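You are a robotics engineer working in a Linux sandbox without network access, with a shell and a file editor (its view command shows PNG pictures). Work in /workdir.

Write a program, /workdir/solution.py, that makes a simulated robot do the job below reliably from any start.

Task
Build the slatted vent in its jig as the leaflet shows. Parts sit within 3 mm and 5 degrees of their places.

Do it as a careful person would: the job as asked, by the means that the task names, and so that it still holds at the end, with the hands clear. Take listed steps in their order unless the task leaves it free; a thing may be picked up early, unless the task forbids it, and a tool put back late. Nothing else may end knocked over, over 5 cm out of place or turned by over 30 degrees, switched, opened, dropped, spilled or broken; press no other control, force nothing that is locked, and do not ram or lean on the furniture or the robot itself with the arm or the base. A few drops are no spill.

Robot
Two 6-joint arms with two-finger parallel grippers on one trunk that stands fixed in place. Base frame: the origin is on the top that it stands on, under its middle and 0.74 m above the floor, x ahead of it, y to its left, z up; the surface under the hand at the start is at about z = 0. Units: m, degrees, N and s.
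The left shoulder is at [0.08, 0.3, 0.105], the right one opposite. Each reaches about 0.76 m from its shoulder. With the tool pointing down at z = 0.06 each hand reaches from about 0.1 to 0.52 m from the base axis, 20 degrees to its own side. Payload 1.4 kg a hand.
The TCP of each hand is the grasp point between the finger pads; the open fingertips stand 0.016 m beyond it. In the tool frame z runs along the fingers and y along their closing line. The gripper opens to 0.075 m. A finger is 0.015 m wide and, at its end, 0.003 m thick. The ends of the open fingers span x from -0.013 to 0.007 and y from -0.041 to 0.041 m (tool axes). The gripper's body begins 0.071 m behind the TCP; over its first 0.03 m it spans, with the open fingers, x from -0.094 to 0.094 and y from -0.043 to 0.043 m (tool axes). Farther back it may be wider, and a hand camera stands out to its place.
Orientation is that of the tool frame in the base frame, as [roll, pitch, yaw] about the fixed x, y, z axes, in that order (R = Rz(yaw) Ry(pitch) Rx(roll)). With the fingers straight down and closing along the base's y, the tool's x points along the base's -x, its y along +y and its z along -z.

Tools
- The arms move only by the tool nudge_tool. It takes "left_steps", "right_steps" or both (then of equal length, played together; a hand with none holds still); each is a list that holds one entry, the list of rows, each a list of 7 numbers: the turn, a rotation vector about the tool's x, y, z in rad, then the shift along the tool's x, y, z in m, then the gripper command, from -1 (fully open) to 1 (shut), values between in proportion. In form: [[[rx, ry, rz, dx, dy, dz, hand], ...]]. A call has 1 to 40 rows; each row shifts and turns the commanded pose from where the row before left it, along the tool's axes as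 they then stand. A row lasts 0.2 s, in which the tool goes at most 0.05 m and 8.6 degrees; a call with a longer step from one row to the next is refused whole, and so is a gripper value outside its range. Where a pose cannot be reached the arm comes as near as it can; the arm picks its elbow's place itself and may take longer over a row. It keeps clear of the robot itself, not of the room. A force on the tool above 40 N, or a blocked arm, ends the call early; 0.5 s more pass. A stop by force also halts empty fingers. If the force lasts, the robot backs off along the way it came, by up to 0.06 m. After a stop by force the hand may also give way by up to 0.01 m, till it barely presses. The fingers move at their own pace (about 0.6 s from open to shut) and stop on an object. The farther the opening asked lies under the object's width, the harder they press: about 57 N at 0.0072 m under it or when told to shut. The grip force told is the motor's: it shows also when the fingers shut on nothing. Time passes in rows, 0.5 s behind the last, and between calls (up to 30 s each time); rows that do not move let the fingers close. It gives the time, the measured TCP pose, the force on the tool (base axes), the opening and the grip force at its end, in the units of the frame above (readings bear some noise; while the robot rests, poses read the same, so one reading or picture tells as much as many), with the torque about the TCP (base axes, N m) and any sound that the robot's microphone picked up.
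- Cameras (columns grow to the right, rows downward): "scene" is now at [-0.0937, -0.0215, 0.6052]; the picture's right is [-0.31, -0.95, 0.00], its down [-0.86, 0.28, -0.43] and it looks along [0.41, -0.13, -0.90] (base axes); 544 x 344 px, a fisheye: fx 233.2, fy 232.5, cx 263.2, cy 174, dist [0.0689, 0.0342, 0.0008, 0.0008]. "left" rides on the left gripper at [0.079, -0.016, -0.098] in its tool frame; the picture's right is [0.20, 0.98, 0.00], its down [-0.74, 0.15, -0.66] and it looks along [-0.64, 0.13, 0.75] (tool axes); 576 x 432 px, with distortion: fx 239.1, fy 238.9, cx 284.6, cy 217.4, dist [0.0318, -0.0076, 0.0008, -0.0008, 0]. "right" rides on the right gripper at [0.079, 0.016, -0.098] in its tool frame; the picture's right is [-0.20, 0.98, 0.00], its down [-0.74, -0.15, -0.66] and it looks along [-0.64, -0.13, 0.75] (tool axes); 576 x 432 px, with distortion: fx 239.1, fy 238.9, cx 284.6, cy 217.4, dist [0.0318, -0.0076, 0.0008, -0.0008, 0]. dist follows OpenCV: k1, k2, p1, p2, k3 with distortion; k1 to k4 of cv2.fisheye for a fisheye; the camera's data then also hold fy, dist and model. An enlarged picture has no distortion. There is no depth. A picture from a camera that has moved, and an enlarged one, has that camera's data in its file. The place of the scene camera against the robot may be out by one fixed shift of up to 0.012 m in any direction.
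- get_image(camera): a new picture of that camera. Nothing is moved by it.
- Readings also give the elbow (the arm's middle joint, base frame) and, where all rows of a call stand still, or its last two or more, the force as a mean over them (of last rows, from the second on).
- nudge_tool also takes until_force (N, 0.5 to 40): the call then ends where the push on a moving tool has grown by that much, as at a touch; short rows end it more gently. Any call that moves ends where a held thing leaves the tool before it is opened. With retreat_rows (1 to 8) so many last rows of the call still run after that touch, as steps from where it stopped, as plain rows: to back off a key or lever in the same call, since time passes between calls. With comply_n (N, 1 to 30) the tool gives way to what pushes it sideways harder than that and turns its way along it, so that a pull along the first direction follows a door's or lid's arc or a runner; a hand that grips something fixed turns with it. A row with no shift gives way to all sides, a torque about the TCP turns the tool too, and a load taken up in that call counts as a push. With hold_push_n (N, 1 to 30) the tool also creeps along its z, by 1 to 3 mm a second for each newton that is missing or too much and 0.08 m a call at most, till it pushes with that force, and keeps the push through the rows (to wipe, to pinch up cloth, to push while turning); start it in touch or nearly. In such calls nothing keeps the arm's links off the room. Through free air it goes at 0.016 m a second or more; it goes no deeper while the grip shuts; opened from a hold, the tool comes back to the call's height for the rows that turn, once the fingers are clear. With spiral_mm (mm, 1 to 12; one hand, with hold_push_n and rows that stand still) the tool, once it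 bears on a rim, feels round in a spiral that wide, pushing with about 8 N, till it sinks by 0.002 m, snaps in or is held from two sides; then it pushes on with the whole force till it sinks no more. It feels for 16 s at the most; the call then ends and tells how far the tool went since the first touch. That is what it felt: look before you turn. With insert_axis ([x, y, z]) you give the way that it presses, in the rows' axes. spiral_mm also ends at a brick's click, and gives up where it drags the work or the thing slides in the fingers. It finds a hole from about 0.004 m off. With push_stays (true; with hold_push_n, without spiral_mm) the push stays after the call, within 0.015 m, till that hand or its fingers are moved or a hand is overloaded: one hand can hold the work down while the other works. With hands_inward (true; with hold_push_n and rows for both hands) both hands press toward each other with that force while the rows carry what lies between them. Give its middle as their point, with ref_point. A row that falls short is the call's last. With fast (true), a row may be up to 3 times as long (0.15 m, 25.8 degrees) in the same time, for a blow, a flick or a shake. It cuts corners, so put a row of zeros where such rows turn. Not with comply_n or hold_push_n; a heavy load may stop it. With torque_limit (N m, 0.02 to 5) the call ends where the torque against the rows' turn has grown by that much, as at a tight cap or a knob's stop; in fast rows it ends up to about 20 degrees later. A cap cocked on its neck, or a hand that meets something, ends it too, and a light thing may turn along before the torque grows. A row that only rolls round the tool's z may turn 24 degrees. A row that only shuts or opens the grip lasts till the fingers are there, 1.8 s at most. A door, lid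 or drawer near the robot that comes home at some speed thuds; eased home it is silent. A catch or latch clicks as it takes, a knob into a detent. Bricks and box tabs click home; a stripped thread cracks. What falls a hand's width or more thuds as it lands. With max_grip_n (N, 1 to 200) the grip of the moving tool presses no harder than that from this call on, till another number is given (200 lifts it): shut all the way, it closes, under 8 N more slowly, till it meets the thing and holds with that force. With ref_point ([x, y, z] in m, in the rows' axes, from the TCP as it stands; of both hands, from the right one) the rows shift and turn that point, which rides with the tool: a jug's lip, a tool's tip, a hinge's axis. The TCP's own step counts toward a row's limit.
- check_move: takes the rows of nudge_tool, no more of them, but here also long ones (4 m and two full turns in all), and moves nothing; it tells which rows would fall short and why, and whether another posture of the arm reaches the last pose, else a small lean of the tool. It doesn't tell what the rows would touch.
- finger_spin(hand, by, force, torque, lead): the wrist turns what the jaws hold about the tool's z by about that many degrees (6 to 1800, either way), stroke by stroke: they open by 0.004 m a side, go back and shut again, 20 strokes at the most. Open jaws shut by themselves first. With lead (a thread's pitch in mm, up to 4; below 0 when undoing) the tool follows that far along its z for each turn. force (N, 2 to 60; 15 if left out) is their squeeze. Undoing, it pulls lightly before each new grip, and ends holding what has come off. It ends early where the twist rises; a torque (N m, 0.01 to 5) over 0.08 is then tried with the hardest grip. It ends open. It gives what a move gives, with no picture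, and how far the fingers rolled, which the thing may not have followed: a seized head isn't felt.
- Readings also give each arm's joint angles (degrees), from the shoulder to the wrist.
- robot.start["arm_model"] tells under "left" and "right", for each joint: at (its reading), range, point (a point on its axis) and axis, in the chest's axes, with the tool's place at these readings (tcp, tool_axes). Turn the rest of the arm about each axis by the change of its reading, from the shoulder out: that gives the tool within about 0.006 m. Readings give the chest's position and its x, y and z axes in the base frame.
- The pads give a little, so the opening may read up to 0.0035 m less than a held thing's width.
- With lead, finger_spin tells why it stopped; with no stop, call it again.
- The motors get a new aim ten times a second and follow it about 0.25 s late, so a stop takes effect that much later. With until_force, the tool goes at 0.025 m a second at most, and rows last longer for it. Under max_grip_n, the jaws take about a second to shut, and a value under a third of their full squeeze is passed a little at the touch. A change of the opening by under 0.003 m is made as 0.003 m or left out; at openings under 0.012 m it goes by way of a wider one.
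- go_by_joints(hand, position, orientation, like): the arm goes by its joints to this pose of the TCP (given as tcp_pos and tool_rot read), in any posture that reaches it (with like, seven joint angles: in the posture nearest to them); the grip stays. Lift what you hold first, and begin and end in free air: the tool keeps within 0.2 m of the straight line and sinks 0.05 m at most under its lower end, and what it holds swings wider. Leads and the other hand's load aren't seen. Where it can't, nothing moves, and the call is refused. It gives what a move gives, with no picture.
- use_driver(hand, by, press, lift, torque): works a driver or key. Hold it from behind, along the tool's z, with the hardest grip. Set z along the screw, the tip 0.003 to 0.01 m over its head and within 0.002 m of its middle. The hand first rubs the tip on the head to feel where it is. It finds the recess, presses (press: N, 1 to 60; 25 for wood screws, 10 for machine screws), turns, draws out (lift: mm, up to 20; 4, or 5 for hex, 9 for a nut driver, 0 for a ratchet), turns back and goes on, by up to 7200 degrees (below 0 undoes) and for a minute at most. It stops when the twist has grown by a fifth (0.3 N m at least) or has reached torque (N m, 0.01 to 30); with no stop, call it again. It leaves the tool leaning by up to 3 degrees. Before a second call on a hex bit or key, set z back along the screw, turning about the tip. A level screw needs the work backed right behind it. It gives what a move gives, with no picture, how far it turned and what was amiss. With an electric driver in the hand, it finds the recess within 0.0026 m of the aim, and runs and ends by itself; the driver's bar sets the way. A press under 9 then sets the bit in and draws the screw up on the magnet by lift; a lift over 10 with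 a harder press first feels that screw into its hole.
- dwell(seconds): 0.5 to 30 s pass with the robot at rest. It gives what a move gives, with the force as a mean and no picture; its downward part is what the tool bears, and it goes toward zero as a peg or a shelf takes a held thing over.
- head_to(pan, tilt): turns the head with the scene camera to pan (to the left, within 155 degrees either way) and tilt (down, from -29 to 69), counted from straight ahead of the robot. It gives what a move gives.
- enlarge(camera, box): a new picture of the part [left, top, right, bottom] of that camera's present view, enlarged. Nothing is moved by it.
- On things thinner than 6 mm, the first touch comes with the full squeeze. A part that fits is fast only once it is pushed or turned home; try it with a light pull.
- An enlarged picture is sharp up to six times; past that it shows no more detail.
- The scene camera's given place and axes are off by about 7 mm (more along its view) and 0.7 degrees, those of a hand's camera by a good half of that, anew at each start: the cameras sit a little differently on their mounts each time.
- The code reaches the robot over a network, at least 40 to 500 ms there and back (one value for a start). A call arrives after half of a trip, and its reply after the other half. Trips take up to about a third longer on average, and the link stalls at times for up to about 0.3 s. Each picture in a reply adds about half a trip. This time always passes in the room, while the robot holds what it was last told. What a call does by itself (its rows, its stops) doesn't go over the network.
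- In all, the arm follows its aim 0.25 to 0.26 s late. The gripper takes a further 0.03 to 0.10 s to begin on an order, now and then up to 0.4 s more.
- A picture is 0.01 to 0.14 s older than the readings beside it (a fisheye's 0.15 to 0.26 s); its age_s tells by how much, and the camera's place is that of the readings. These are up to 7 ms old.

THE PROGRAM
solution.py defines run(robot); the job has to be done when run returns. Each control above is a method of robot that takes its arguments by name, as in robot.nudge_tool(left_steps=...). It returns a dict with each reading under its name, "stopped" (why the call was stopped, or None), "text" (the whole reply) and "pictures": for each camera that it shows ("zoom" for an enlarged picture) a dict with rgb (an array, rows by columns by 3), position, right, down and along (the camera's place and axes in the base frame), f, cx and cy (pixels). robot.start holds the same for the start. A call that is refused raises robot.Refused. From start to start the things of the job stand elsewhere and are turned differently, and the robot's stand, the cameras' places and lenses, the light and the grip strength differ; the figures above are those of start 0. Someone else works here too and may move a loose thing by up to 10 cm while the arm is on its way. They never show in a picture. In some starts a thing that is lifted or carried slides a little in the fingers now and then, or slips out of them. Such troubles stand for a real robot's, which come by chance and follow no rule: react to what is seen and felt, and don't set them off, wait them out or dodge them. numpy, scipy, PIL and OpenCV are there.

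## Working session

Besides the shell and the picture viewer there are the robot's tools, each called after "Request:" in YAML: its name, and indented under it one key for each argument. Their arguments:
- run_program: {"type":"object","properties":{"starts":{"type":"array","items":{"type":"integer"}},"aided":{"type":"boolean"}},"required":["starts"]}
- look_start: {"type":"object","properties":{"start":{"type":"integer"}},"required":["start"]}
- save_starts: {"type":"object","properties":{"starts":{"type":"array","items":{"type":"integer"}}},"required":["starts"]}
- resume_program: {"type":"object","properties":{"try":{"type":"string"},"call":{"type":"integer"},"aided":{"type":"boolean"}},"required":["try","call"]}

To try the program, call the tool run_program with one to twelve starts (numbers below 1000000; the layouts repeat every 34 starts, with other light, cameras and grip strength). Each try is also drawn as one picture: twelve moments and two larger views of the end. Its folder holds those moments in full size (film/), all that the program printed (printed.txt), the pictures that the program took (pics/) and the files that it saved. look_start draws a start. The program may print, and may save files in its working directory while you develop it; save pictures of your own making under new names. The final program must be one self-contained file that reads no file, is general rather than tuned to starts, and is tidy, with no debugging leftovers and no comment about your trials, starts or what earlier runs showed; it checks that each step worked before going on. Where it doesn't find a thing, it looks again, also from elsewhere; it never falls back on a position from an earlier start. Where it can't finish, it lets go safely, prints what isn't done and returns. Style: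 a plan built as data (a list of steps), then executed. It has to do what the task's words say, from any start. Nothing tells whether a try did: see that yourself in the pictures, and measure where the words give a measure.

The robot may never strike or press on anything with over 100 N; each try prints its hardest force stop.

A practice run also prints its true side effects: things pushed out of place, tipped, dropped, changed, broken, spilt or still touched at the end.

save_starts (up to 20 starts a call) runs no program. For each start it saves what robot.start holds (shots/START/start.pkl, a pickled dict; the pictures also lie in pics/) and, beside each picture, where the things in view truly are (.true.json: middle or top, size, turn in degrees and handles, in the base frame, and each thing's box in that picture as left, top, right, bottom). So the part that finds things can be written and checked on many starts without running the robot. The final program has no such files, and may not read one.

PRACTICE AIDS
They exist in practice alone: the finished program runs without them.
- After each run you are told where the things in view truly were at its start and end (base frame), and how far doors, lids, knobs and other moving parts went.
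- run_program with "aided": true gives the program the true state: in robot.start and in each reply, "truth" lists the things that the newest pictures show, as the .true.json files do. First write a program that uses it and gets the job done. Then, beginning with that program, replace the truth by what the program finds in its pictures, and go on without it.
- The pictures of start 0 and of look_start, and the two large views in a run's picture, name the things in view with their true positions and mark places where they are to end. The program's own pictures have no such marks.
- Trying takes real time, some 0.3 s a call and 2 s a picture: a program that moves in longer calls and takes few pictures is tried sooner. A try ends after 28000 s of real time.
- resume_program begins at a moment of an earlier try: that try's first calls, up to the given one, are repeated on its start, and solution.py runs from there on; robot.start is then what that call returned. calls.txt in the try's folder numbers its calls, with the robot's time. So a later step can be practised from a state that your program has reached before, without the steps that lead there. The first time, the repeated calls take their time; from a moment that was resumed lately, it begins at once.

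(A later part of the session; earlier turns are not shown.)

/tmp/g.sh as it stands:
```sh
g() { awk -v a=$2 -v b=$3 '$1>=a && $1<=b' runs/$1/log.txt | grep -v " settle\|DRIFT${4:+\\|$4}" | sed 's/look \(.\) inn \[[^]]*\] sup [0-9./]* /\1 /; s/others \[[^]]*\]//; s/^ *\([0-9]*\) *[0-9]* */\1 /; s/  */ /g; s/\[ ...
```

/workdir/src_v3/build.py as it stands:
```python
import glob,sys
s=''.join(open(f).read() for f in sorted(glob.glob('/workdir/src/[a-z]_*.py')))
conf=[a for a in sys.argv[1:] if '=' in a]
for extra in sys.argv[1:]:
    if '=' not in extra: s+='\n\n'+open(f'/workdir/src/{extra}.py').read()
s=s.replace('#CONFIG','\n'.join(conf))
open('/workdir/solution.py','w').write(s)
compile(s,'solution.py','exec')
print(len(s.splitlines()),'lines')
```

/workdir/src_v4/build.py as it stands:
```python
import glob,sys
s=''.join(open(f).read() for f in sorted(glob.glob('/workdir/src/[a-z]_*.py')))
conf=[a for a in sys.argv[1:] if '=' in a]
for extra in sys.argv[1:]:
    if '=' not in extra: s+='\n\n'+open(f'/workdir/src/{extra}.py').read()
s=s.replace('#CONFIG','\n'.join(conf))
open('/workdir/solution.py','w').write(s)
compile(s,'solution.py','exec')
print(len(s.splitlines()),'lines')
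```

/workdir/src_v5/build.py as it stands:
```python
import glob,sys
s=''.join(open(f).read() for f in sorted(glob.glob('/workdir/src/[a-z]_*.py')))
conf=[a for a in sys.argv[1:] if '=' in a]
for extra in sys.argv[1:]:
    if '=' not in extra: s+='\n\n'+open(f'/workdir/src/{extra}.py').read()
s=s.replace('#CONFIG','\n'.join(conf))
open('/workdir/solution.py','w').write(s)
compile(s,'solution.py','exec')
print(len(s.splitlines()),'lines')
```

```bash
cd /workdir; timeout 500 python3 src/sim0.py 0 1 | tail -8; python3 src/build.py debug
```

```text
0 0 4s l(312,0,60|0.3)>l0.0 l0.5 l0.0 r2.7 r0.0 r0.0 r0.0 r0.0 r0.0 r3.7:s30 r1.4 r2.0 r0.0 r0.0 l1.3 l1.6 r2.5 r0.9
1 0 18s l0.4 l0.5 l0.0 l2.5 r0.4 r0.0 r0.0 r0.0 r0.0 r3.7:s30 r1.4 r2.0 r0.0 r0.0 l1.3 l1.6 r2.5 r(455,-250,-60|3.3)>r0.9
2578 lines
```

Request:
run_program:
  starts: [20,21,22,23,24,25,26,27,28,29,30,31]
  aided: false

```text
start 20: the program ran to its end; ended at 1255 s after 720 calls; force stops 0; side effects: none; picture: runs/025_start20/film.png
truly, at the start (base frame, m): near jamb middle [0.227, 0.097, 0.023], turned 1.0 degrees; end board middle [0.446, 0.041, 0.023], turned -9.0 degrees; long facing middle [0.372, 0.226, 0.006], turned 180.0 degrees; short facing middle [0.457, -0.396, 0.006], turned 165.0 degrees; far jamb middle [0.365, 0.16, 0.023], turned 0.0 degrees; end board middle [0.509, -0.057, 0.023], turned -164.0 degrees; long facing middle [0.33, 0.34, 0.006], turned 5.0 degrees; short facing middle [0.551, -0.464, 0.006], turned -14.0 degrees; cedar slat middle [0.288, -0.317, 0.028], turned -90.0 degrees; cedar slat middle [0.288, -0.355, 0.028], turned -90.0 degrees; cedar slat middle [0.288, -0.393, 0.028], turned -90.0 degrees; cedar slat middle [0.288, -0.431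, 0.028], turned -90.0 degrees; cedar slat middle [0.288, -0.469, 0.028], turned -90.0 degrees; cedar slat middle [0.288, -0.507, 0.028], turned -90.0 degrees; dowel middle [0.465, -0.135, 0.022], turned -90.0 degrees; dowel middle [0.465, -0.173, 0.022], turned -90.0 degrees
truly, at the end (base frame, m): near jamb middle [0.243, -0.1, 0.035], turned -90.0 degrees; end board middle [0.311, 0.022, 0.035], turned -90.0 degrees; long facing middle [0.243, -0.101, 0.064], turned 90.0 degrees; short facing middle [0.312, 0.036, 0.064], turned 90.0 degrees; far jamb middle [0.381, -0.1, 0.035], turned -90.0 degrees; end board middle [0.311, -0.222, 0.035], turned -90.0 degrees; long facing middle [0.381, -0.101, 0.064], turned -90.0 degrees; short facing middle [0.313, -0.238, 0.064], turned 90.0 degrees; cedar slat middle [0.311, -0.015, 0.038], turned -90.0 degrees; cedar slat middle [0.311, -0.049, 0.038], turned -90.0 degrees; cedar slat middle [0.311, -0.083, 0.038], turned -90.0 degrees; cedar slat middle [0.311, -0.117, 0.038], turned -90.0 degrees; cedar slat middle [0.311, -0.151, 0.038], turned -90.0 degrees; cedar slat middle [0.312, -0.185, 0.038], turned -90.0 degrees; dowel middle [0.243, 0.036, 0.055], turned -43.0 degrees; dowel middle [0.381, 0.036, 0.055], turned -46.0 degrees
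Setback: the left arm was stopped (stopped in row 5 (left hand): the held thing left the tool; the commanded pose is now the measured one).
The vent is built.

start 21: the program ran to its end; ended at 1093 s after 674 calls; force stops 0; side effects: none; picture: runs/025_start21/film.png
truly, at the start (base frame, m): near jamb middle [0.33, 0.203, 0.023], turned -3.0 degrees; end board middle [0.502, 0.054, 0.023], turned 20.0 degrees; long facing middle [0.379, 0.305, 0.006], turned -4.0 degrees; short facing middle [0.41, -0.353, 0.006], turned -3.0 degrees; far jamb middle [0.379, 0.252, 0.023], turned 0.0 degrees; end board middle [0.431, 0.086, 0.023], turned 175.0 degrees; long facing middle [0.356, 0.443, 0.006], turned -167.0 degrees; short facing middle [0.524, -0.366, 0.006], turned -173.0 degrees; cedar slat middle [0.288, -0.217, 0.028], turned -90.0 degrees; cedar slat middle [0.288, -0.255, 0.028], turned -90.0 degrees; cedar slat middle [0.288, -0.293, 0.028], turned -90.0 degrees; cedar slat middle [0.288, -0.331, 0.028], turned -90.0 degrees; cedar slat middle [0.288, -0.369, 0.028], turned -90.0 degrees; cedar slat middle [0.288, -0.407, 0.028], turned -90.0 degrees; dowel middle [0.465, -0.073, 0.022], turned -90.0 degrees; dowel middle [0.465, -0.111, 0.022], turned -90.0 degrees
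truly, at the end (base frame, m): near jamb middle [0.243, 0.0, 0.035], turned -90.0 degrees; end board middle [0.312, -0.122, 0.035], turned 90.0 degrees; long facing middle [0.381, 0.0, 0.064], turned -90.0 degrees; short facing middle [0.313, 0.137, 0.064], turned 90.0 degrees; far jamb middle [0.381, 0.0, 0.035], turned -90.0 degrees; end board middle [0.312, 0.122, 0.035], turned -90.0 degrees; long facing middle [0.242, 0.0, 0.064], turned 90.0 degrees; short facing middle [0.311, -0.138, 0.064], turned 90.0 degrees; cedar slat middle [0.312, 0.085, 0.038], turned -90.0 degrees; cedar slat middle [0.311, 0.051, 0.038], turned -90.0 degrees; cedar slat middle [0.311, 0.017, 0.038], turned -90.0 degrees; cedar slat middle [0.311, -0.017, 0.038], turned -90.0 degrees; cedar slat middle [0.311, -0.051, 0.038], turned -90.0 degrees; cedar slat middle [0.312, -0.085, 0.038], turned -90.0 degrees; dowel middle [0.243, 0.136, 0.055], turned -45.0 degrees; dowel middle [0.381, 0.136, 0.055], turned -103.0 degrees
The vent is built.

start 22: the program ran to its end; ended at 1347 s after 719 calls; force stops 0; side effects: none; picture: runs/025_start22/film.png
truly, at the start (base frame, m): near jamb middle [0.374, 0.241, 0.023], turned -2.0 degrees; end board middle [0.456, 0.12, 0.023], turned 0.0 degrees; long facing middle [0.407, 0.374, 0.006], turned -2.0 degrees; short facing middle [0.424, -0.292, 0.006], turned -172.0 degrees; far jamb middle [0.352, 0.312, 0.023], turned -4.0 degrees; end board middle [0.522, 0.059, 0.023], turned 17.0 degrees; long facing middle [0.257, 0.499, 0.006], turned -163.0 degrees; short facing middle [0.512, -0.209, 0.006], turned -178.0 degrees; cedar slat middle [0.288, -0.167, 0.028], turned -90.0 degrees; cedar slat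 middle [0.288, -0.205, 0.028], turned -90.0 degrees; cedar slat middle [0.288, -0.243, 0.028], turned -90.0 degrees; cedar slat middle [0.288, -0.281, 0.028], turned -90.0 degrees; cedar slat middle [0.288, -0.319, 0.028], turned -90.0 degrees; cedar slat middle [0.288, -0.357, 0.028], turned -90.0 degrees; dowel middle [0.465, -0.061, 0.022], turned -90.0 degrees; dowel middle [0.465, -0.099, 0.022], turned -90.0 degrees
truly, at the end (base frame, m): near jamb middle [0.243, 0.05, 0.035], turned -90.0 degrees; end board middle [0.311, 0.172, 0.035], turned 90.0 degrees; long facing middle [0.381, 0.05, 0.064], turned -90.0 degrees; short facing middle [0.311, 0.187, 0.064], turned 90.0 degrees; far jamb middle [0.381, 0.05, 0.035], turned -90.0 degrees; end board middle [0.312, -0.072, 0.035], turned 90.0 degrees; long facing middle [0.243, 0.05, 0.064], turned 90.0 degrees; short facing middle [0.313, -0.088, 0.064], turned -90.0 degrees; cedar slat middle [0.311, 0.135, 0.038], turned -90.0 degrees; cedar slat middle [0.311, 0.101, 0.038], turned -90.0 degrees; cedar slat middle [0.311, 0.067, 0.038], turned -90.0 degrees; cedar slat middle [0.311, 0.033, 0.038], turned -90.0 degrees; cedar slat middle [0.312, -0.001, 0.038], turned -90.0 degrees; cedar slat middle [0.312, -0.035, 0.038], turned -90.0 degrees; dowel middle [0.243, 0.186, 0.055], turned -56.0 degrees; dowel middle [0.381, 0.187, 0.055], turned -34.0 degrees
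The vent is built.

start 23: the program ran to its end; ended at 1105 s after 699 calls; force stops 0; side effects: none; picture: runs/025_start23/film.png
truly, at the start (base frame, m): near jamb middle [0.379, 0.143, 0.023], turned -1.0 degrees; end board middle [0.44, 0.036, 0.023], turned -5.0 degrees; long facing middle [0.289, 0.28, 0.006], turned 179.0 degrees; short facing middle [0.424, -0.347, 0.006], turned -168.0 degrees; far jamb middle [0.335, 0.219, 0.023], turned -2.0 degrees; end board middle [0.542, 0.008, 0.023], turned -17.0 degrees; long facing middle [0.261, 0.414, 0.006], turned -168.0 degrees; short facing middle [0.532, -0.409, 0.006], turned 5.0 degrees; cedar slat middle [0.288, -0.267, 0.028], turned -90.0 degrees; cedar slat middle [0.288, -0.305, 0.028], turned -90.0 degrees; cedar slat middle [0.288, -0.343, 0.028], turned -90.0 degrees; cedar slat middle [0.288, -0.381, 0.028], turned -90.0 degrees; cedar slat middle [0.288, -0.419, 0.028], turned -90.0 degrees; cedar slat middle [0.288, -0.457, 0.028], turned -90.0 degrees; dowel middle [0.465, -0.085, 0.022], turned -90.0 degrees; dowel middle [0.465, -0.123, 0.022], turned -90.0 degrees
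truly, at the end (base frame, m): near jamb middle [0.243, -0.05, 0.035], turned -90.0 degrees; end board middle [0.311, 0.072, 0.035], turned 90.0 degrees; long facing middle [0.381, -0.05, 0.064], turned 90.0 degrees; short facing middle [0.312, 0.087, 0.064], turned -90.0 degrees; far jamb middle [0.381, -0.05, 0.035], turned -90.0 degrees; end board middle [0.312, -0.172, 0.035], turned -90.0 degrees; long facing middle [0.242, -0.05, 0.064], turned 90.0 degrees; short facing middle [0.311, -0.188, 0.064], turned -90.0 degrees; cedar slat middle [0.311, 0.034, 0.038], turned -90.0 degrees; cedar slat middle [0.311, 0.0, 0.038], turned -90.0 degrees; cedar slat middle [0.311, -0.034, 0.038], turned -90.0 degrees; cedar slat middle [0.311, -0.068, 0.038], turned -90.0 degrees; cedar slat middle [0.311, -0.102, 0.038], turned -90.0 degrees; cedar slat middle [0.312, -0.136, 0.038], turned -90.0 degrees; dowel middle [0.381, 0.086, 0.055], turned -49.0 degrees; dowel middle [0.242, -0.187, 0.055], turned -124.0 degrees
The vent is built.

start 24: the program ran to its end; ended at 1189 s after 767 calls; force stops 0; side effects: none; picture: runs/025_start24/film.png
truly, at the start (base frame, m): near jamb middle [0.316, 0.202, 0.023], turned 13.0 degrees; end board middle [0.454, 0.066, 0.023], turned 145.0 degrees; long facing middle [0.393, 0.305, 0.006], turned -2.0 degrees; short facing middle [0.426, -0.262, 0.006], turned 15.0 degrees; far jamb middle [0.301, 0.479, 0.023], turned -4.0 degrees; end board middle [0.52, 0.06, 0.023], turned 2.0 degrees; long facing middle [0.34, 0.369, 0.006], turned 0.0 degrees; short facing middle [0.234, -0.515, 0.006], turned 124.0 degrees; cedar slat middle [0.288, -0.217, 0.028], turned -90.0 degrees; cedar slat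 middle [0.288, -0.255, 0.028], turned -90.0 degrees; cedar slat middle [0.288, -0.293, 0.028], turned -90.0 degrees; cedar slat middle [0.288, -0.331, 0.028], turned -90.0 degrees; cedar slat middle [0.288, -0.369, 0.028], turned -90.0 degrees; cedar slat middle [0.288, -0.407, 0.028], turned -90.0 degrees; dowel middle [0.465, -0.073, 0.022], turned -90.0 degrees; dowel middle [0.465, -0.111, 0.022], turned -90.0 degrees
truly, at the end (base frame, m): near jamb middle [0.243, 0.0, 0.035], turned -90.0 degrees; end board middle [0.312, 0.122, 0.035], turned -90.0 degrees; long facing middle [0.243, -0.001, 0.064], turned -90.0 degrees; short facing middle [0.313, -0.138, 0.064], turned -90.0 degrees; far jamb middle [0.381, 0.0, 0.035], turned -90.0 degrees; end board middle [0.312, -0.122, 0.035], turned 90.0 degrees; long facing middle [0.382, -0.001, 0.064], turned -90.0 degrees; short facing middle [0.313, 0.137, 0.064], turned 90.0 degrees; cedar slat middle [0.312, 0.084, 0.038], turned -90.0 degrees; cedar slat middle [0.312, 0.05, 0.038], turned -90.0 degrees; cedar slat middle [0.311, 0.016, 0.038], turned -90.0 degrees; cedar slat middle [0.311, -0.018, 0.038], turned -90.0 degrees; cedar slat middle [0.312, -0.052, 0.038], turned -90.0 degrees; cedar slat middle [0.312, -0.086, 0.038], turned -90.0 degrees; dowel middle [0.243, 0.136, 0.055], turned -34.0 degrees; dowel middle [0.381, 0.136, 0.055], turned -101.0 degrees
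The vent is built.

start 25: the program ran to its end; ended at 1691 s after 893 calls; force stops 0; side effects: none; picture: runs/025_start25/film.png
truly, at the start (base frame, m): near jamb middle [0.365, 0.211, 0.023], turned -171.0 degrees; end board middle [0.548, 0.056, 0.023], turned -174.0 degrees; long facing middle [0.341, 0.317, 0.006], turned 1.0 degrees; short facing middle [0.406, -0.312, 0.006], turned -4.0 degrees; far jamb middle [0.363, 0.269, 0.023], turned 0.0 degrees; end board middle [0.501, 0.096, 0.023], turned -171.0 degrees; long facing middle [0.35, 0.4, 0.006], turned 175.0 degrees; short facing middle [0.502, -0.276, 0.006], turned 172.0 degrees; cedar slat middle [0.288, -0.217, 0.028], turned -90.0 degrees; cedar slat middle [0.288, -0.255, 0.028], turned -90.0 degrees; cedar slat middle [0.288, -0.293, 0.028], turned -90.0 degrees; cedar slat middle [0.288, -0.331, 0.028], turned -90.0 degrees; cedar slat middle [0.288, -0.369, 0.028], turned -90.0 degrees; cedar slat middle [0.288, -0.407, 0.028], turned -90.0 degrees; dowel middle [0.465, -0.073, 0.022], turned -90.0 degrees; dowel middle [0.465, -0.111, 0.022], turned -90.0 degrees
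truly, at the end (base frame, m): near jamb middle [0.243, 0.0, 0.035], turned -90.0 degrees; end board middle [0.312, -0.122, 0.035], turned -90.0 degrees; long facing middle [0.382, -0.001, 0.064], turned -90.0 degrees; short facing middle [0.312, 0.137, 0.064], turned -90.0 degrees; far jamb middle [0.381, 0.0, 0.035], turned -90.0 degrees; end board middle [0.312, 0.122, 0.035], turned -90.0 degrees; long facing middle [0.242, 0.0, 0.064], turned 90.0 degrees; short facing middle [0.312, -0.138, 0.064], turned 90.0 degrees; cedar slat middle [0.311, 0.085, 0.038], turned -90.0 degrees; cedar slat middle [0.312, 0.051, 0.038], turned -90.0 degrees; cedar slat middle [0.312, 0.017, 0.038], turned -90.0 degrees; cedar slat middle [0.312, -0.017, 0.038], turned -90.0 degrees; cedar slat middle [0.312, -0.051, 0.038], turned -90.0 degrees; cedar slat middle [0.311, -0.085, 0.038], turned -90.0 degrees; dowel middle [0.242, 0.136, 0.055], turned -11.0 degrees; dowel middle [0.381, 0.136, 0.055], turned -101.0 degrees
Setback: the right arm was stopped (stopped in row 5 (right hand): the held thing left the tool; the commanded pose is now the measured one).
Setback: the left arm has no clear way.
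Setback: the left arm has no clear way.
Setback: the near jamb is not where it was.
The vent is built.

start 26: the program ran to its end; ended at 1590 s after 796 calls; force stops 0; side effects: none; picture: runs/025_start26/film.png
truly, at the start (base frame, m): near jamb middle [0.34, 0.199, 0.023], turned 3.0 degrees; end board middle [0.546, 0.16, 0.023], turned -2.0 degrees; long facing middle [0.327, 0.342, 0.006], turned 2.0 degrees; short facing middle [0.427, -0.303, 0.006], turned 2.0 degrees; far jamb middle [0.374, 0.258, 0.023], turned 1.0 degrees; end board middle [0.468, 0.099, 0.023], turned 14.0 degrees; long facing middle [0.326, 0.514, 0.006], turned 37.0 degrees; short facing middle [0.509, -0.305, 0.006], turned -17.0 degrees; cedar slat middle [0.288, -0.217, 0.028], turned -90.0 degrees; cedar slat middle [0.288, -0.255, 0.028], turned -90.0 degrees; cedar slat middle [0.288, -0.293, 0.028], turned -90.0 degrees; cedar slat middle [0.288, -0.331, 0.028], turned -90.0 degrees; cedar slat middle [0.288, -0.369, 0.028], turned -90.0 degrees; cedar slat middle [0.288, -0.407, 0.028], turned -90.0 degrees; dowel middle [0.465, -0.073, 0.022], turned -90.0 degrees; dowel middle [0.465, -0.111, 0.022], turned -90.0 degrees
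truly, at the end (base frame, m): near jamb middle [0.243, 0.0, 0.035], turned -90.0 degrees; end board middle [0.312, -0.122, 0.035], turned -90.0 degrees; long facing middle [0.381, -0.001, 0.064], turned -90.0 degrees; short facing middle [0.311, -0.137, 0.064], turned 90.0 degrees; far jamb middle [0.381, 0.0, 0.035], turned -90.0 degrees; end board middle [0.312, 0.122, 0.035], turned 90.0 degrees; long facing middle [0.242, 0.0, 0.064], turned -90.0 degrees; short facing middle [0.312, 0.137, 0.064], turned -90.0 degrees; cedar slat middle [0.311, 0.085, 0.038], turned -90.0 degrees; cedar slat middle [0.312, 0.051, 0.038], turned -90.0 degrees; cedar slat middle [0.312, 0.017, 0.038], turned -90.0 degrees; cedar slat middle [0.312, -0.017, 0.038], turned -90.0 degrees; cedar slat middle [0.311, -0.051, 0.038], turned -90.0 degrees; cedar slat middle [0.312, -0.085, 0.038], turned -90.0 degrees; dowel middle [0.381, 0.136, 0.055], turned -38.0 degrees; dowel middle [0.243, 0.136, 0.055], turned -11.0 degrees
The vent is built.

start 27: the program ran to its end; ended at 1177 s after 746 calls; force stops 0; side effects: none; picture: runs/025_start27/film.png
truly, at the start (base frame, m): near jamb middle [0.23, 0.107, 0.023], turned 2.0 degrees; end board middle [0.438, 0.027, 0.023], turned 3.0 degrees; long facing middle [0.46, 0.226, 0.006], turned 0.0 degrees; short facing middle [0.474, -0.384, 0.006], turned -77.0 degrees; far jamb middle [0.322, 0.167, 0.023], turned 3.0 degrees; end board middle [0.498, 0.085, 0.023], turned -174.0 degrees; long facing middle [0.421, 0.315, 0.006], turned 0.0 degrees; short facing middle [0.381, -0.586, 0.006], turned -83.0 degrees; cedar slat middle [0.288, -0.317, 0.028], turned -90.0 degrees; cedar slat middle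 [0.288, -0.355, 0.028], turned -90.0 degrees; cedar slat middle [0.288, -0.393, 0.028], turned -90.0 degrees; cedar slat middle [0.288, -0.431, 0.028], turned -90.0 degrees; cedar slat middle [0.288, -0.469, 0.028], turned -90.0 degrees; cedar slat middle [0.288, -0.507, 0.028], turned -90.0 degrees; dowel middle [0.465, -0.135, 0.022], turned -90.0 degrees; dowel middle [0.465, -0.173, 0.022], turned -90.0 degrees
truly, at the end (base frame, m): near jamb middle [0.243, -0.1, 0.035], turned -90.0 degrees; end board middle [0.311, 0.022, 0.035], turned 90.0 degrees; long facing middle [0.381, -0.1, 0.064], turned -90.0 degrees; short facing middle [0.311, 0.037, 0.064], turned -90.0 degrees; far jamb middle [0.381, -0.1, 0.035], turned -90.0 degrees; end board middle [0.311, -0.222, 0.035], turned 90.0 degrees; long facing middle [0.242, -0.101, 0.064], turned -90.0 degrees; short facing middle [0.311, -0.238, 0.064], turned -90.0 degrees; cedar slat middle [0.311, -0.015, 0.038], turned -90.0 degrees; cedar slat middle [0.311, -0.049, 0.038], turned -90.0 degrees; cedar slat middle [0.311, -0.083, 0.038], turned -90.0 degrees; cedar slat middle [0.311, -0.117, 0.038], turned -90.0 degrees; cedar slat middle [0.311, -0.151, 0.038], turned -90.0 degrees; cedar slat middle [0.311, -0.185, 0.038], turned -90.0 degrees; dowel middle [0.242, 0.036, 0.055], turned 101.0 degrees; dowel middle [0.381, 0.036, 0.055], turned -34.0 degrees
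The vent is built.

start 28: the program ran to its end; ended at 1294 s after 859 calls; force stops 0; side effects: none; picture: runs/025_start28/film.png
truly, at the start (base frame, m): near jamb middle [0.385, 0.162, 0.023], turned 0.0 degrees; end board middle [0.457, 0.082, 0.023], turned 42.0 degrees; long facing middle [0.368, 0.272, 0.006], turned -1.0 degrees; short facing middle [0.434, -0.331, 0.006], turned -1.0 degrees; far jamb middle [0.292, 0.216, 0.023], turned 1.0 degrees; end board middle [0.536, 0.052, 0.023], turned 0.0 degrees; long facing middle [0.287, 0.375, 0.006], turned 4.0 degrees; short facing middle [0.523, -0.371, 0.006], turned 1.0 degrees; cedar slat middle [0.288, -0.267, 0.028], turned -90.0 degrees; cedar slat middle [0.288, -0.305, 0.028], turned -90.0 degrees; cedar slat middle [0.288, -0.343, 0.028], turned -90.0 degrees; cedar slat middle [0.288, -0.381, 0.028], turned -90.0 degrees; cedar slat middle [0.288, -0.419, 0.028], turned -90.0 degrees; cedar slat middle [0.288, -0.457, 0.028], turned -90.0 degrees; dowel middle [0.465, -0.085, 0.022], turned -90.0 degrees; dowel middle [0.465, -0.123, 0.022], turned -90.0 degrees
truly, at the end (base frame, m): near jamb middle [0.243, -0.05, 0.035], turned -90.0 degrees; end board middle [0.312, 0.072, 0.035], turned 90.0 degrees; long facing middle [0.381, -0.05, 0.064], turned -90.0 degrees; short facing middle [0.312, 0.087, 0.064], turned -90.0 degrees; far jamb middle [0.381, -0.05, 0.035], turned -90.0 degrees; end board middle [0.312, -0.172, 0.035], turned -90.0 degrees; long facing middle [0.242, -0.051, 0.064], turned -90.0 degrees; short facing middle [0.31, -0.188, 0.064], turned -90.0 degrees; cedar slat middle [0.311, 0.034, 0.038], turned -90.0 degrees; cedar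 slat middle [0.311, 0.0, 0.038], turned -90.0 degrees; cedar slat middle [0.312, -0.034, 0.038], turned -90.0 degrees; cedar slat middle [0.312, -0.068, 0.038], turned -90.0 degrees; cedar slat middle [0.311, -0.102, 0.038], turned -90.0 degrees; cedar slat middle [0.311, -0.136, 0.038], turned -90.0 degrees; dowel middle [0.243, 0.086, 0.055], turned -90.0 degrees; dowel middle [0.381, 0.086, 0.055], turned -34.0 degrees
Setback: the left arm was stopped (stopped in row 8 (left hand): the held thing left the tool; the commanded pose is now the measured one).
The vent is built.

start 29: the program ran to its end; ended at 1264 s after 831 calls; force stops 0; side effects: none; picture: runs/025_start29/film.png
truly, at the start (base frame, m): near jamb middle [0.308, 0.089, 0.023], turned -175.0 degrees; end board middle [0.456, -0.018, 0.023], turned 8.0 degrees; long facing middle [0.435, 0.227, 0.006], turned 5.0 degrees; short facing middle [0.416, -0.428, 0.006], turned 4.0 degrees; far jamb middle [0.404, 0.141, 0.023], turned 1.0 degrees; end board middle [0.533, -0.133, 0.023], turned 6.0 degrees; long facing middle [0.463, 0.362, 0.006], turned -166.0 degrees; short facing middle [0.524, -0.468, 0.006], turned -10.0 degrees; cedar slat middle [0.288, -0.317, 0.028], turned -90.0 degrees; cedar slat middle [0.288, -0.355, 0.028], turned -90.0 degrees; cedar slat middle [0.288, -0.393, 0.028], turned -90.0 degrees; cedar slat middle [0.288, -0.431, 0.028], turned -90.0 degrees; cedar slat middle [0.288, -0.469, 0.028], turned -90.0 degrees; cedar slat middle [0.288, -0.507, 0.028], turned -90.0 degrees; dowel middle [0.465, -0.135, 0.022], turned -90.0 degrees; dowel middle [0.465, -0.173, 0.022], turned -90.0 degrees
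truly, at the end (base frame, m): near jamb middle [0.243, -0.1, 0.035], turned -90.0 degrees; end board middle [0.312, 0.022, 0.035], turned 90.0 degrees; long facing middle [0.381, -0.1, 0.064], turned -90.0 degrees; short facing middle [0.311, 0.036, 0.064], turned 90.0 degrees; far jamb middle [0.381, -0.1, 0.035], turned -90.0 degrees; end board middle [0.312, -0.222, 0.035], turned 90.0 degrees; long facing middle [0.242, -0.101, 0.064], turned 90.0 degrees; short facing middle [0.313, -0.238, 0.064], turned 90.0 degrees; cedar slat middle [0.311, -0.016, 0.038], turned -90.0 degrees; cedar slat middle [0.311, -0.05, 0.038], turned -90.0 degrees; cedar slat middle [0.311, -0.084, 0.038], turned -90.0 degrees; cedar slat middle [0.311, -0.118, 0.038], turned -90.0 degrees; cedar slat middle [0.311, -0.152, 0.038], turned -90.0 degrees; cedar slat middle [0.312, -0.186, 0.038], turned -90.0 degrees; dowel middle [0.242, 0.036, 0.055], turned 102.0 degrees; dowel middle [0.243, -0.237, 0.055], turned 169.0 degrees
Setback: the long facing is not where it was.
The vent is built.

start 30: the program ran to its end; ended at 874 s after 400 calls; force stops 1, the hardest at 46 N; side effects: none; picture: runs/025_start30/film.png
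truly, at the start (base frame, m): near jamb middle [0.291, 0.223, 0.023], turned 2.0 degrees; end board middle [0.447, 0.05, 0.023], turned -3.0 degrees; long facing middle [0.418, 0.318, 0.006], turned -1.0 degrees; short facing middle [0.416, -0.329, 0.006], turned -2.0 degrees; far jamb middle [0.36, 0.268, 0.023], turned -1.0 degrees; end board middle [0.443, 0.17, 0.023], turned -93.0 degrees; long facing middle [0.453, 0.411, 0.006], turned -10.0 degrees; short facing middle [0.522, -0.081, 0.006], turned -179.0 degrees; cedar slat middle [0.288, -0.217, 0.028], turned -90.0 degrees; cedar slat middle [0.288, -0.255, 0.028], turned -90.0 degrees; cedar slat middle [0.288, -0.293, 0.028], turned -90.0 degrees; cedar slat middle [0.288, -0.331, 0.028], turned -90.0 degrees; cedar slat middle [0.288, -0.369, 0.028], turned -90.0 degrees; cedar slat middle [0.288, -0.407, 0.028], turned -90.0 degrees; dowel middle [0.465, -0.035, 0.022], turned -90.0 degrees; dowel middle [0.465, -0.073, 0.022], turned -90.0 degrees
truly, at the end (base frame, m): near jamb middle [0.164, -0.051, 0.023], turned 90.0 degrees; end board middle [0.447, 0.05, 0.023], turned -3.0 degrees; long facing middle [0.418, 0.318, 0.006], turned -1.0 degrees; short facing middle [0.416, -0.329, 0.006], turned -2.0 degrees; far jamb middle [0.36, 0.268, 0.023], turned -3.0 degrees; end board middle [0.443, 0.17, 0.023], turned -93.0 degrees; long facing middle [0.453, 0.411, 0.006], turned -10.0 degrees; short facing middle [0.522, -0.081, 0.006], turned -179.0 degrees; cedar slat middle [0.288, -0.217, 0.028], turned -90.0 degrees; cedar slat middle [0.288, -0.255, 0.028], turned -90.0 degrees; cedar slat middle [0.288, -0.293, 0.028], turned -90.0 degrees; cedar slat middle [0.288, -0.331, 0.028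], turned -90.0 degrees; cedar slat middle [0.288, -0.369, 0.028], turned -90.0 degrees; cedar slat middle [0.288, -0.407, 0.028], turned -90.0 degrees
Setback: the left arm was stopped (stopped in row 10 (left hand): the held thing left the tool; the commanded pose is now the measured one).
Setback: no hand can bring the near jamb to its place.
Setback: no hand can bring the near jamb to its place.
Setback: no hand can bring the near jamb to its place.
Setback: no hand can bring the near jamb to its place.
Setback: no hand can bring the near jamb to its place.
Setback: a part has been moved.
Setback: no hand can bring the near jamb to its place.
Setback: no hand can bring the near jamb to its place.
Setback: no hand can bring the near jamb to its place.
Setback: the left arm was stopped (stopped in row 17 (left hand): the force on the tool passed its limit at 46 N (the readings are from after the stop); the commanded pose is now the measured one).
Setback: no hand can bring the near jamb to its place.
Setback: the near jamb does not go in.
Not done: near jamb, far jamb, left end board, right end board, slat 1, slat 2, slat 3, slat 4, slat 5, slat 6, near left dowel, far left dowel, near right dowel, far right dowel, near long facing, far long facing, left short facing, right short facing.

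start 31: the program ran to its end; ended at 1215 s after 741 calls; force stops 0; side effects: none; picture: runs/025_start31/film.png
truly, at the start (base frame, m): near jamb middle [0.286, 0.208, 0.023], turned 0.0 degrees; end board middle [0.434, 0.097, 0.023], turned 1.0 degrees; long facing middle [0.365, 0.322, 0.006], turned 0.0 degrees; short facing middle [0.412, -0.363, 0.006], turned 1.0 degrees; far jamb middle [0.428, 0.273, 0.023], turned 1.0 degrees; end board middle [0.482, 0.104, 0.023], turned 3.0 degrees; long facing middle [0.458, 0.476, 0.006], turned 32.0 degrees; short facing middle [0.535, -0.29, 0.006], turned 33.0 degrees; cedar slat middle [0.288, -0.217, 0.028], turned -90.0 degrees; cedar slat middle [0.288, -0.255, 0.028], turned -90.0 degrees; cedar slat middle [0.288, -0.293, 0.028], turned -90.0 degrees; cedar slat middle [0.288, -0.331, 0.028], turned -90.0 degrees; cedar slat middle [0.288, -0.369, 0.028], turned -90.0 degrees; cedar slat middle [0.288, -0.407, 0.028], turned -90.0 degrees; dowel middle [0.465, -0.073, 0.022], turned -90.0 degrees; dowel middle [0.465, -0.111, 0.022], turned -90.0 degrees
truly, at the end (base frame, m): near jamb middle [0.243, 0.0, 0.035], turned -90.0 degrees; end board middle [0.312, 0.122, 0.035], turned 90.0 degrees; long facing middle [0.243, 0.0, 0.064], turned -90.0 degrees; short facing middle [0.313, 0.137, 0.064], turned 90.0 degrees; far jamb middle [0.381, 0.0, 0.035], turned -90.0 degrees; end board middle [0.311, -0.122, 0.035], turned 90.0 degrees; long facing middle [0.381, 0.0, 0.064], turned -90.0 degrees; short facing middle [0.311, -0.138, 0.064], turned -90.0 degrees; cedar slat middle [0.311, 0.084, 0.038], turned -90.0 degrees; cedar slat middle [0.311, 0.05, 0.038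], turned -90.0 degrees; cedar slat middle [0.311, 0.016, 0.038], turned -90.0 degrees; cedar slat middle [0.311, -0.018, 0.038], turned -90.0 degrees; cedar slat middle [0.311, -0.052, 0.038], turned -90.0 degrees; cedar slat middle [0.312, -0.086, 0.038], turned -90.0 degrees; dowel middle [0.243, 0.136, 0.055], turned -11.0 degrees; dowel middle [0.382, 0.136, 0.055], turned -107.0 degrees
The vent is built.
```

View /workdir/runs/025_start30/film.png

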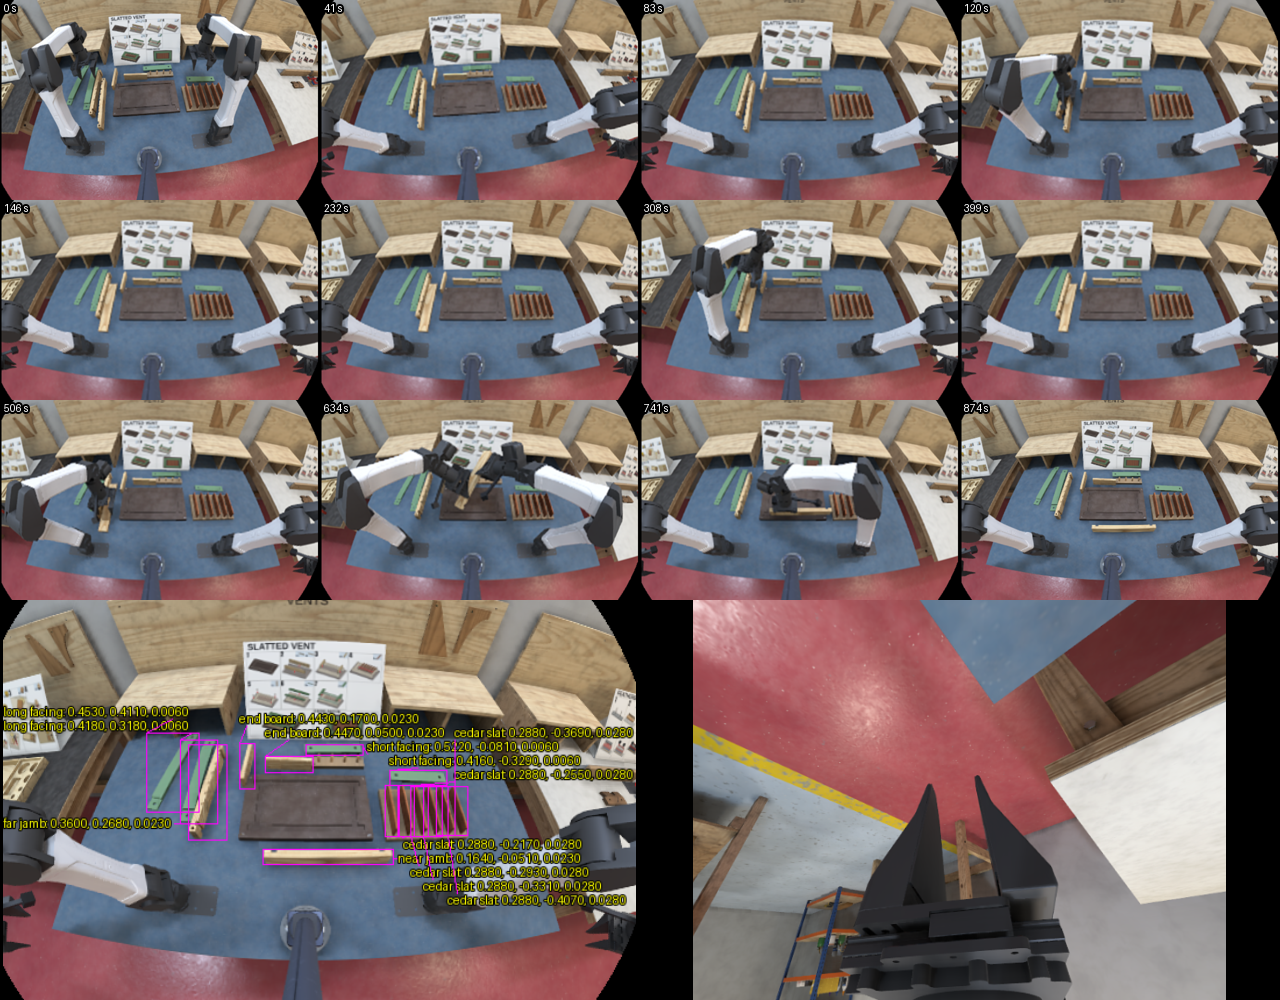

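```bash
cd /workdir; source /tmp/g.sh; W=230 g 025_start30 0 400 " go \| follow\| lower\| opening" | head -190
```

```text
6 mount [79.19 -15.27 -98.54] [0.1 -0.3 -0.6| 0.45 -0.49 0.20]
14 mount [77.2 15.45 -96.75] [0.9 -4.4 -11.7| 0.41 0.36 0.62]
23 SURVEY missing {} jig [301.35 6.26] []
25 look l inn [14.3 4.7 -2.8|-0.51 1.26 1.76] sup 0.67/1556
27 look l inn [0.8 1.7 1.3|-0.18 -0.11 0.04] sup 0.68/742
30 look r inn [8.3 11.3 -3.7| 0.30 -1.17 1.73] sup 0.66/1306
32 look r inn [0.1 -0.8 1.2| 0.05 0.03 0.12] sup 0.65/914
32 ==== STEP near jamb real 140s
32 PICK near jamb at [279. 231. 23.] up [-0. 0. 1.] left cost 0.0 z [0. 0. -1.] tip [0. 0. -1.] tilt 0 open 38 short 0
35 l part 0.83/170 [-1.6 0.0 -76.1| 0.49 -0.12 -0.46] 
37 l part 0.78/162 [-13.3 3.0 -33.7| 2.43 8.46 0.02] 
39 l part 0.84/161 [-14.5 5.1 -33.3| 2.65 8.80 0.08] 
41 l part 0.81/119 [0.4 0.4 0.2|-0.10 0.24 0.01] 
43 l held 0.79/74 [0.3 -0.0 0.5|-0.08 0.22 -0.01] 
44 STOPPED stopped in row 10 (left hand): the held thing left the tool; the commanded pose is now the measured one
44 SETBACK the left arm was stopped (stopped in row 10 (left hand): the held thing left the tool; the commanded pose is now the measured one)
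44 RECOVER
46 WITHDRAW
52 presence -63.5
52 SEARCH
56 SURVEY missing {} jig [301.35 6.26] [('near jamb', [293.0, 235.0, 9.0], [0.0, -1.0, 0.0], '')]
56 SETBACK no hand can bring the near jamb to its place
56 RECOVER
60 presence -63.8
60 SEARCH
64 SURVEY missing {} jig [301.35 6.26] [('near jamb', [293.0, 235.0, 9.0], [0.0, -1.0, 0.0], '')]
64 SETBACK no hand can bring the near jamb to its place
64 RECOVER
68 presence -62.5
68 SEARCH
72 SURVEY missing {} jig [301.35 6.26] [('near jamb', [293.0, 235.0, 9.0], [0.0, -1.0, 0.0], '')]
72 SETBACK no hand can bring the near jamb to its place
72 RECOVER
76 presence -62.3
76 SEARCH
80 SURVEY missing {} jig [301.35 6.26] [('near jamb', [293.0, 235.0, 9.0], [0.0, -1.0, 0.0], '')]
80 SETBACK no hand can bring the near jamb to its place
80 RECOVER
84 presence -63.8
84 SEARCH
88 SURVEY missing {} jig [301.35 6.26] [('near jamb', [225.0, 237.0, 9.0], [0.0, -1.0, 0.0], '')]
88 SETBACK no hand can bring the near jamb to its place
88 RECOVER
92 presence -63.4
92 SEARCH
96 SURVEY missing {'near jamb': 1} jig [301.35 6.26] []
99 look l inn [-0.9 0.4 -1.0|-0.11 -0.58 -0.19] sup 0.66/705
100 SURVEY missing {} jig [301.35 6.26] [('near jamb', [289.0, 236.0, 30.0], [-0.09, -0.73, -0.68], '')]
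100 planned in 25s
100 PICK near jamb at [278. 243. 30.] up [-0.09 -0.73 -0.68] left cost 5.4 z [-0. 1. -0.] tip [-90. 7. -0.] tilt 12 open 66 short 0
102 l part 0.56/66 [9.7 67.2 44.1|-6.53 5.04 -4.59] 
104 l part 0.48/64 [9.5 24.3 9.5|-13.86 4.01 -5.95] 
106 l part 0.50/65 [13.6 22.6 7.5|-17.66 3.95 -8.21] 
108 l part 0.47/64 [14.9 24.2 10.7|-14.96 4.12 -8.85] 
110 l part 0.59/64 [14.7 30.1 11.4|-11.55 4.44 -9.27] 
112 l part 0.60/65 [10.7 32.7 9.4|-12.73 3.98 -6.09] 
114 l part 0.57/65 [13.5 30.7 7.0|-12.80 3.68 -5.72] 
116 l part 0.55/62 [8.1 17.0 22.4|-8.78 0.27 -3.61] 
116 LOW [('far jamb', 0.21, 299)]
116 SETBACK a part has been moved
116 RECOVER
118 WITHDRAW
122 SEARCH
126 SURVEY missing {'near jamb': 1} jig [301.35 6.26] []
129 look l inn [-0.5 -0.0 -0.2|-0.25 -0.33 -0.25] sup 0.67/949
130 SURVEY missing {} jig [301.35 6.26] [('near jamb', [295.0, 235.0, 9.0], [0.0, -1.0, 0.0], '')]
130 SETBACK no hand can bring the near jamb to its place
130 RECOVER
137 presence -63.6
137 SEARCH
141 SURVEY missing {} jig [301.35 6.26] [('near jamb', [227.0, 239.0, 4.0], [0.0, -1.0, -0.05], '')]
141 SETBACK no hand can bring the near jamb to its place
141 RECOVER
145 presence -63.9
145 SEARCH
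149 SURVEY missing {'near jamb': 1} jig [301.35 6.26] []
152 look l inn [-0.6 0.3 0.2|-0.05 -0.31 -0.15] sup 0.68/945
153 SURVEY missing {} jig [301.35 6.26] [('near jamb', [296.0, 235.0, 9.0], [0.0, -1.0, 0.0], '')]
153 SETBACK no hand can bring the near jamb to its place
153 RECOVER
160 presence -63.4
160 SEARCH
164 SURVEY missing {'near jamb': 1} jig [301.35 6.26] []
167 look l inn [-1.0 0.3 -0.3|-0.14 -0.20 -0.06] sup 0.68/949
168 SURVEY missing {} jig [301.35 6.26] [('near jamb', [290.0, 237.0, 32.0], [0.0, -0.75, -0.67], '')]
168 planned in 6s
168 PICK near jamb at [278. 244. 32.] up [0. -0.75 -0.67] left cost 2.3 z [-0. 1. -0.] tip [90. 7. -0.] tilt 0 open 66 short 0
170 l part 0.65/101 [28.6 95.8 53.2|-1.86 8.55 -10.36] 
172 l part 0.62/150 [26.1 58.0 10.4|-1.18 5.54 -11.65] 
174 l part 0.62/146 [26.2 47.7 5.0|-2.30 4.20 -7.82] 
176 l part 0.68/202 [24.3 46.8 2.2| 4.46 2.59 -6.87] 
178 l part 0.72/188 [21.1 47.6 -4.2| 0.80 1.75 -2.53] 
180 l part 0.83/188 [19.3 47.0 -6.2| 0.64 1.30 -1.63] 
182 l part 0.87/188 [18.8 46.5 -7.7|-0.72 1.03 -1.03] 
183 STOPPED stopped in row 17 (left hand): the force on the tool passed its limit at 46 N (the readings are from after the stop); the commanded pose is now the measured one
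183 SETBACK the left arm was stopped (stopped in row 17 (left hand): the force on the tool passed its limit at 46 N (the readings are from after the stop); the commanded pose is now the measured one)
183 RECOVER
185 WITHDRAW
190 SEARCH
194 SURVEY missing {} jig [301.35 6.26] [('near jamb', [293.0, 236.0, 9.0], [0.0, -1.0, -0.01], '')]
194 SETBACK no hand can bring the near jamb to its place
194 RECOVER
198 presence -63.5
198 SEARCH
202 SURVEY missing {'near jamb': 1} jig [301.35 6.26] []
205 look l inn [-0.8 0.0 -0.6|-0.09 -0.19 -0.07] sup 0.67/951
206 SURVEY missing {} jig [301.35 6.26] [('near jamb', [290.0, 237.0, 30.0], [-0.01, -0.75, -0.66], '')]
206 planned in 8s
206 PICK near jamb at [279. 243. 30.] up [-0.01 -0.75 -0.66] left cost 3.3 z [-0.26 0.97 -0. ] tip [90. 5. -0.] tilt 0 open 59 short 0
208 l part 0.69/113 [14.6 89.4 53.3|-1.79 5.78 -7.16] 
210 l part 0.61/141 [24.2 59.3 6.9|-3.44 5.00 -10.36] 
212 l part 0.67/196 [22.2 44.3 1.0|-1.35 3.89 -5.64] 
214 l part 0.67/251 [16.4 35.6 -1.8|10.88 2.23 -2.20] 
216 l part 0.84/201 [14.3 23.0 -4.0| 1.44 1.12 4.61] 
218 l part 0.77/157 [4.7 -20.3 -0.8| 5.78 0.92 14.84] 
218 LOW [('far jamb', 0.36, 66)]
220 l part 0.74/153 [4.8 -20.6 -0.9| 5.77 0.90 15.24] 
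220 LOW [('far jamb', 0.32, 65)]
222 l part 0.73/145 [5.0 -21.0 -1.1| 5.90 0.88 15.79] 
222 LOW [('far jamb', 0.34, 65)]
224 l held 0.74/95 [5.3 -21.9 -0.9| 0.26 -0.33 15.89] 
226 l held 0.81/87 [5.6 -21.3 0.3|-0.03 0.34 15.84] 
226 HAND_OVER [340. 0. 170.] right cost 0.0 z [-0. 0. -1.] tip [0. 0. -1.] tilt 0 open 40 short 0
228 l held 0.39/74 [-88.3 0.3 2.8|-89.93 0.80 0.41] 
230 r part 0.39/46 [-10.2 -12.3 -58.2| 0.09 0.63 -0.78] 
232 r part 0.35/47 [-7.1 -9.8 -37.8| 0.05 -0.59 1.27] 
234 r part 0.38/49 [-8.3 0.3 -40.3| 2.87 -0.34 0.24] 
236 r part 0.39/33 [-7.8 -2.0 -13.9| 0.41 1.25 -0.91] 
238 r part 0.38/33 [-9.4 -5.0 1.6| 0.16 1.42 -0.01] 
240 r part 0.37/35 [-8.0 -2.4 0.5| 1.15 -0.77 -0.22] 
243 WITHDRAW
245 r held 0.14/33 [-8.5 -0.3 0.0|-0.01 -0.62 -0.03] 
245 INSERT [232. 6. 35.] right cost 0.0 z [-0.01 0. -1. ] tip [8. 0. -1.] tilt 0 open 28 short 0
248 r held 0.26/125 [-0.1 -0.9 -0.6| 0.05 -0.24 0.20] seat [-1.9 0.5 43.3|-0.74 -6.78 -0.94] 
248 ENTER
252 r held 0.15/328 [0.7 -0.3 0.2|-0.34 0.12 -0.24] seat [-1.8 -3.4 20.6| 0.23 -7.27 -0.37] 
255 r held 0.15/323 [0.5 -0.2 0.5|-0.31 0.33 -0.34] seat [-1.5 -1.0 21.6| 0.58 -8.02 -0.33] 
258 r held 0.17/320 [0.4 -0.4 0.2|-0.16 0.00 -0.21] seat [-0.4 -0.8 21.4| 0.36 -8.20 -0.23] 
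262 r held 0.18/345 [1.0 -0.1 0.5|-0.33 0.29 -0.34] seat [4.4 -1.6 16.3| 0.05 -2.48 -0.09] 
263 wiggle 0.7 F[2. 3. 7.]
266 r held 0.18/345 [0.9 -0.1 0.7|-0.26 0.23 -0.35] seat [4.3 -1.5 16.2|-0.00 -2.63 -0.11] 
267 wiggle 1.3 F[2. 2. 7.]
270 r held 0.18/344 [0.9 -0.2 0.6|-0.19 0.20 -0.32] seat [4.1 -1.5 16.2|-0.06 -2.74 -0.07] 
270 BACK_OUT
271 ENTER
275 r held 0.17/347 [1.1 -0.7 -0.2| 0.04 -0.58 0.11] seat [1.2 0.9 15.6|-0.78 -4.79 0.56] 
278 r held 0.16/344 [0.7 -0.1 0.6|-0.52 0.14 -0.16] seat [1.9 0.7 16.1| 0.35 -3.65 -0.36] 
281 r held 0.17/343 [1.2 0.1 0.6|-0.49 0.06 -0.32] seat [2.2 0.4 16.9|-0.04 -4.42 -0.29] 
284 r held 0.16/346 [1.1 -0.5 -0.5|-0.01 -0.39 0.01] seat [0.5 0.5 15.9|-0.87 -5.25 0.35] 
287 r held 0.16/345 [1.0 -0.3 0.1|-0.23 -0.22 -0.14] seat [1.9 -1.4 16.2|-0.50 -4.17 -0.44] 
290 r held 0.17/343 [0.8 -0.4 0.3|-0.09 -0.17 -0.14] seat [-0.1 -1.5 16.3|-0.56 -4.11 0.07] 
294 r held 0.17/350 [0.5 -0.3 0.0|-0.33 -0.40 -0.22] seat [-0.3 -1.0 15.3|-0.47 -2.58 -0.22] 
295 wiggle 0.7 F[-2. -2. 5.]
298 r held 0.18/352 [0.4 -0.6 -0.4| 0.03 -0.76 0.00] seat [-0.5 -0.9 15.1|-0.84 -2.60 0.04] 
299 wiggle 1.3 F[-1. 0. 7.]
302 r held 0.17/351 [0.4 -0.3 0.1|-0.27 -0.20 -0.27] seat [-0.5 -1.4 15.6|-0.16 -1.76 -0.05] 
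302 BACK_OUT
303 ENTER
307 r held 0.17/330 [0.9 -0.7 -0.3| 0.11 -0.66 0.00] seat [-0.8 -4.2 15.9|-1.32 -7.40 0.26] 
310 r held 0.16/332 [0.4 -0.2 0.2|-0.27 -0.22 -0.39] seat [-0.8 -1.7 16.4|-0.43 -7.10 -0.62] 
313 r held 0.17/327 [0.9 -0.2 0.2|-0.34 -0.17 -0.36] seat [-0.8 -1.7 16.3|-0.36 -7.13 -0.04] 
317 r held 0.17/350 [0.8 -0.5 -0.7| 0.01 -0.17 -0.13] seat [0.9 -0.5 14.7|-0.36 -3.14 0.29] 
318 wiggle 0.7 F[-2. 1. 5.]
321 r held 0.17/350 [1.0 -0.4 -0.4|-0.14 -0.09 -0.15] seat [1.0 -0.9 14.9|-0.22 -2.83 0.26] 
322 wiggle 1.3 F[0. 1. 6.]
325 r held 0.17/350 [1.0 -0.5 -0.2|-0.03 -0.35 -0.08] seat [0.9 -1.1 15.0|-0.50 -2.80 0.30] 
325 BACK_OUT
326 ENTER
330 r held 0.15/343 [0.9 -0.2 0.6|-0.37 0.13 -0.27] seat [1.3 -2.9 17.1|-0.12 -4.14 -0.40] 
333 r held 0.17/345 [0.4 -0.5 -0.2|-0.16 -0.60 -0.07] seat [-0.3 -0.7 16.8|-1.03 -5.05 0.30] 
336 r held 0.16/344 [0.2 -0.1 0.3|-0.21 0.07 -0.42] seat [2.3 -2.2 17.3|-0.03 -4.07 -0.52] 
339 r held 0.17/347 [0.4 -0.4 -0.1|-0.08 -0.15 -0.18] seat [-0.4 -1.9 17.2|-0.73 -4.72 0.27] 
342 r held 0.16/343 [0.7 -0.0 0.4|-0.29 0.25 -0.43] seat [1.6 -1.6 17.7| 0.04 -4.59 -0.51] 
345 r held 0.16/343 [0.8 -0.4 -0.2|-0.00 -0.25 -0.15] seat [0.7 -0.6 17.1|-0.54 -5.27 0.31] 
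349 r held 0.18/349 [0.4 -0.6 -0.3|-0.01 0.02 -0.01] seat [1.2 -0.4 15.0| 0.16 -2.67 0.32] 
350 wiggle 0.7 F[-2. -1. 4.]
353 r held 0.16/347 [0.2 -0.6 -0.2|-0.03 -0.58 0.06] seat [1.2 -0.1 15.2|-0.48 -2.50 0.32] 
354 wiggle 1.3 F[0. 2. 6.]
357 r held 0.18/349 [0.8 -0.8 -0.6| 0.28 -0.45 0.10] seat [0.9 -0.9 14.8|-0.24 -2.35 0.47] 
357 BACK_OUT
358 RECOVER
360 SET_DOWN [155. 6. 23.] right cost 0.0 z [-0.02 -0. -1. ] tip [8. 1. -1.] tilt 0 open 29 short 0
362 SLID [-13.3 1.0 -11.7|-0.28 -1.78 -0.07]
362 r held 0.49/139 [-14.9 1.2 -12.0|-0.37 -2.02 -0.62] seat [2.2 12.8 29.0|-2.37 0.40 -0.91] 
362 ENTER
366 r held 0.44/351 [-14.6 1.4 -11.6|-0.10 -1.91 -0.73] seat [1.8 1.0 14.4| 1.17 -0.67 -0.30] 
369 r held 0.44/353 [-15.2 1.3 -11.5|-0.09 -1.74 -0.69] seat [-0.3 1.2 14.8| 1.34 -0.32 0.11] 
372 r held 0.44/352 [-14.4 1.4 -11.6|-0.13 -1.78 -0.69] seat [1.8 0.5 14.5| 1.47 -0.30 0.00] 
375 r held 0.44/352 [-15.6 1.3 -11.5|-0.12 -1.72 -0.67] seat [-0.4 3.7 14.9| 1.68 -0.78 0.23] 
378 SLID [2.3 -0.3 -0.3|-0.15 -0.07 0.61]
```

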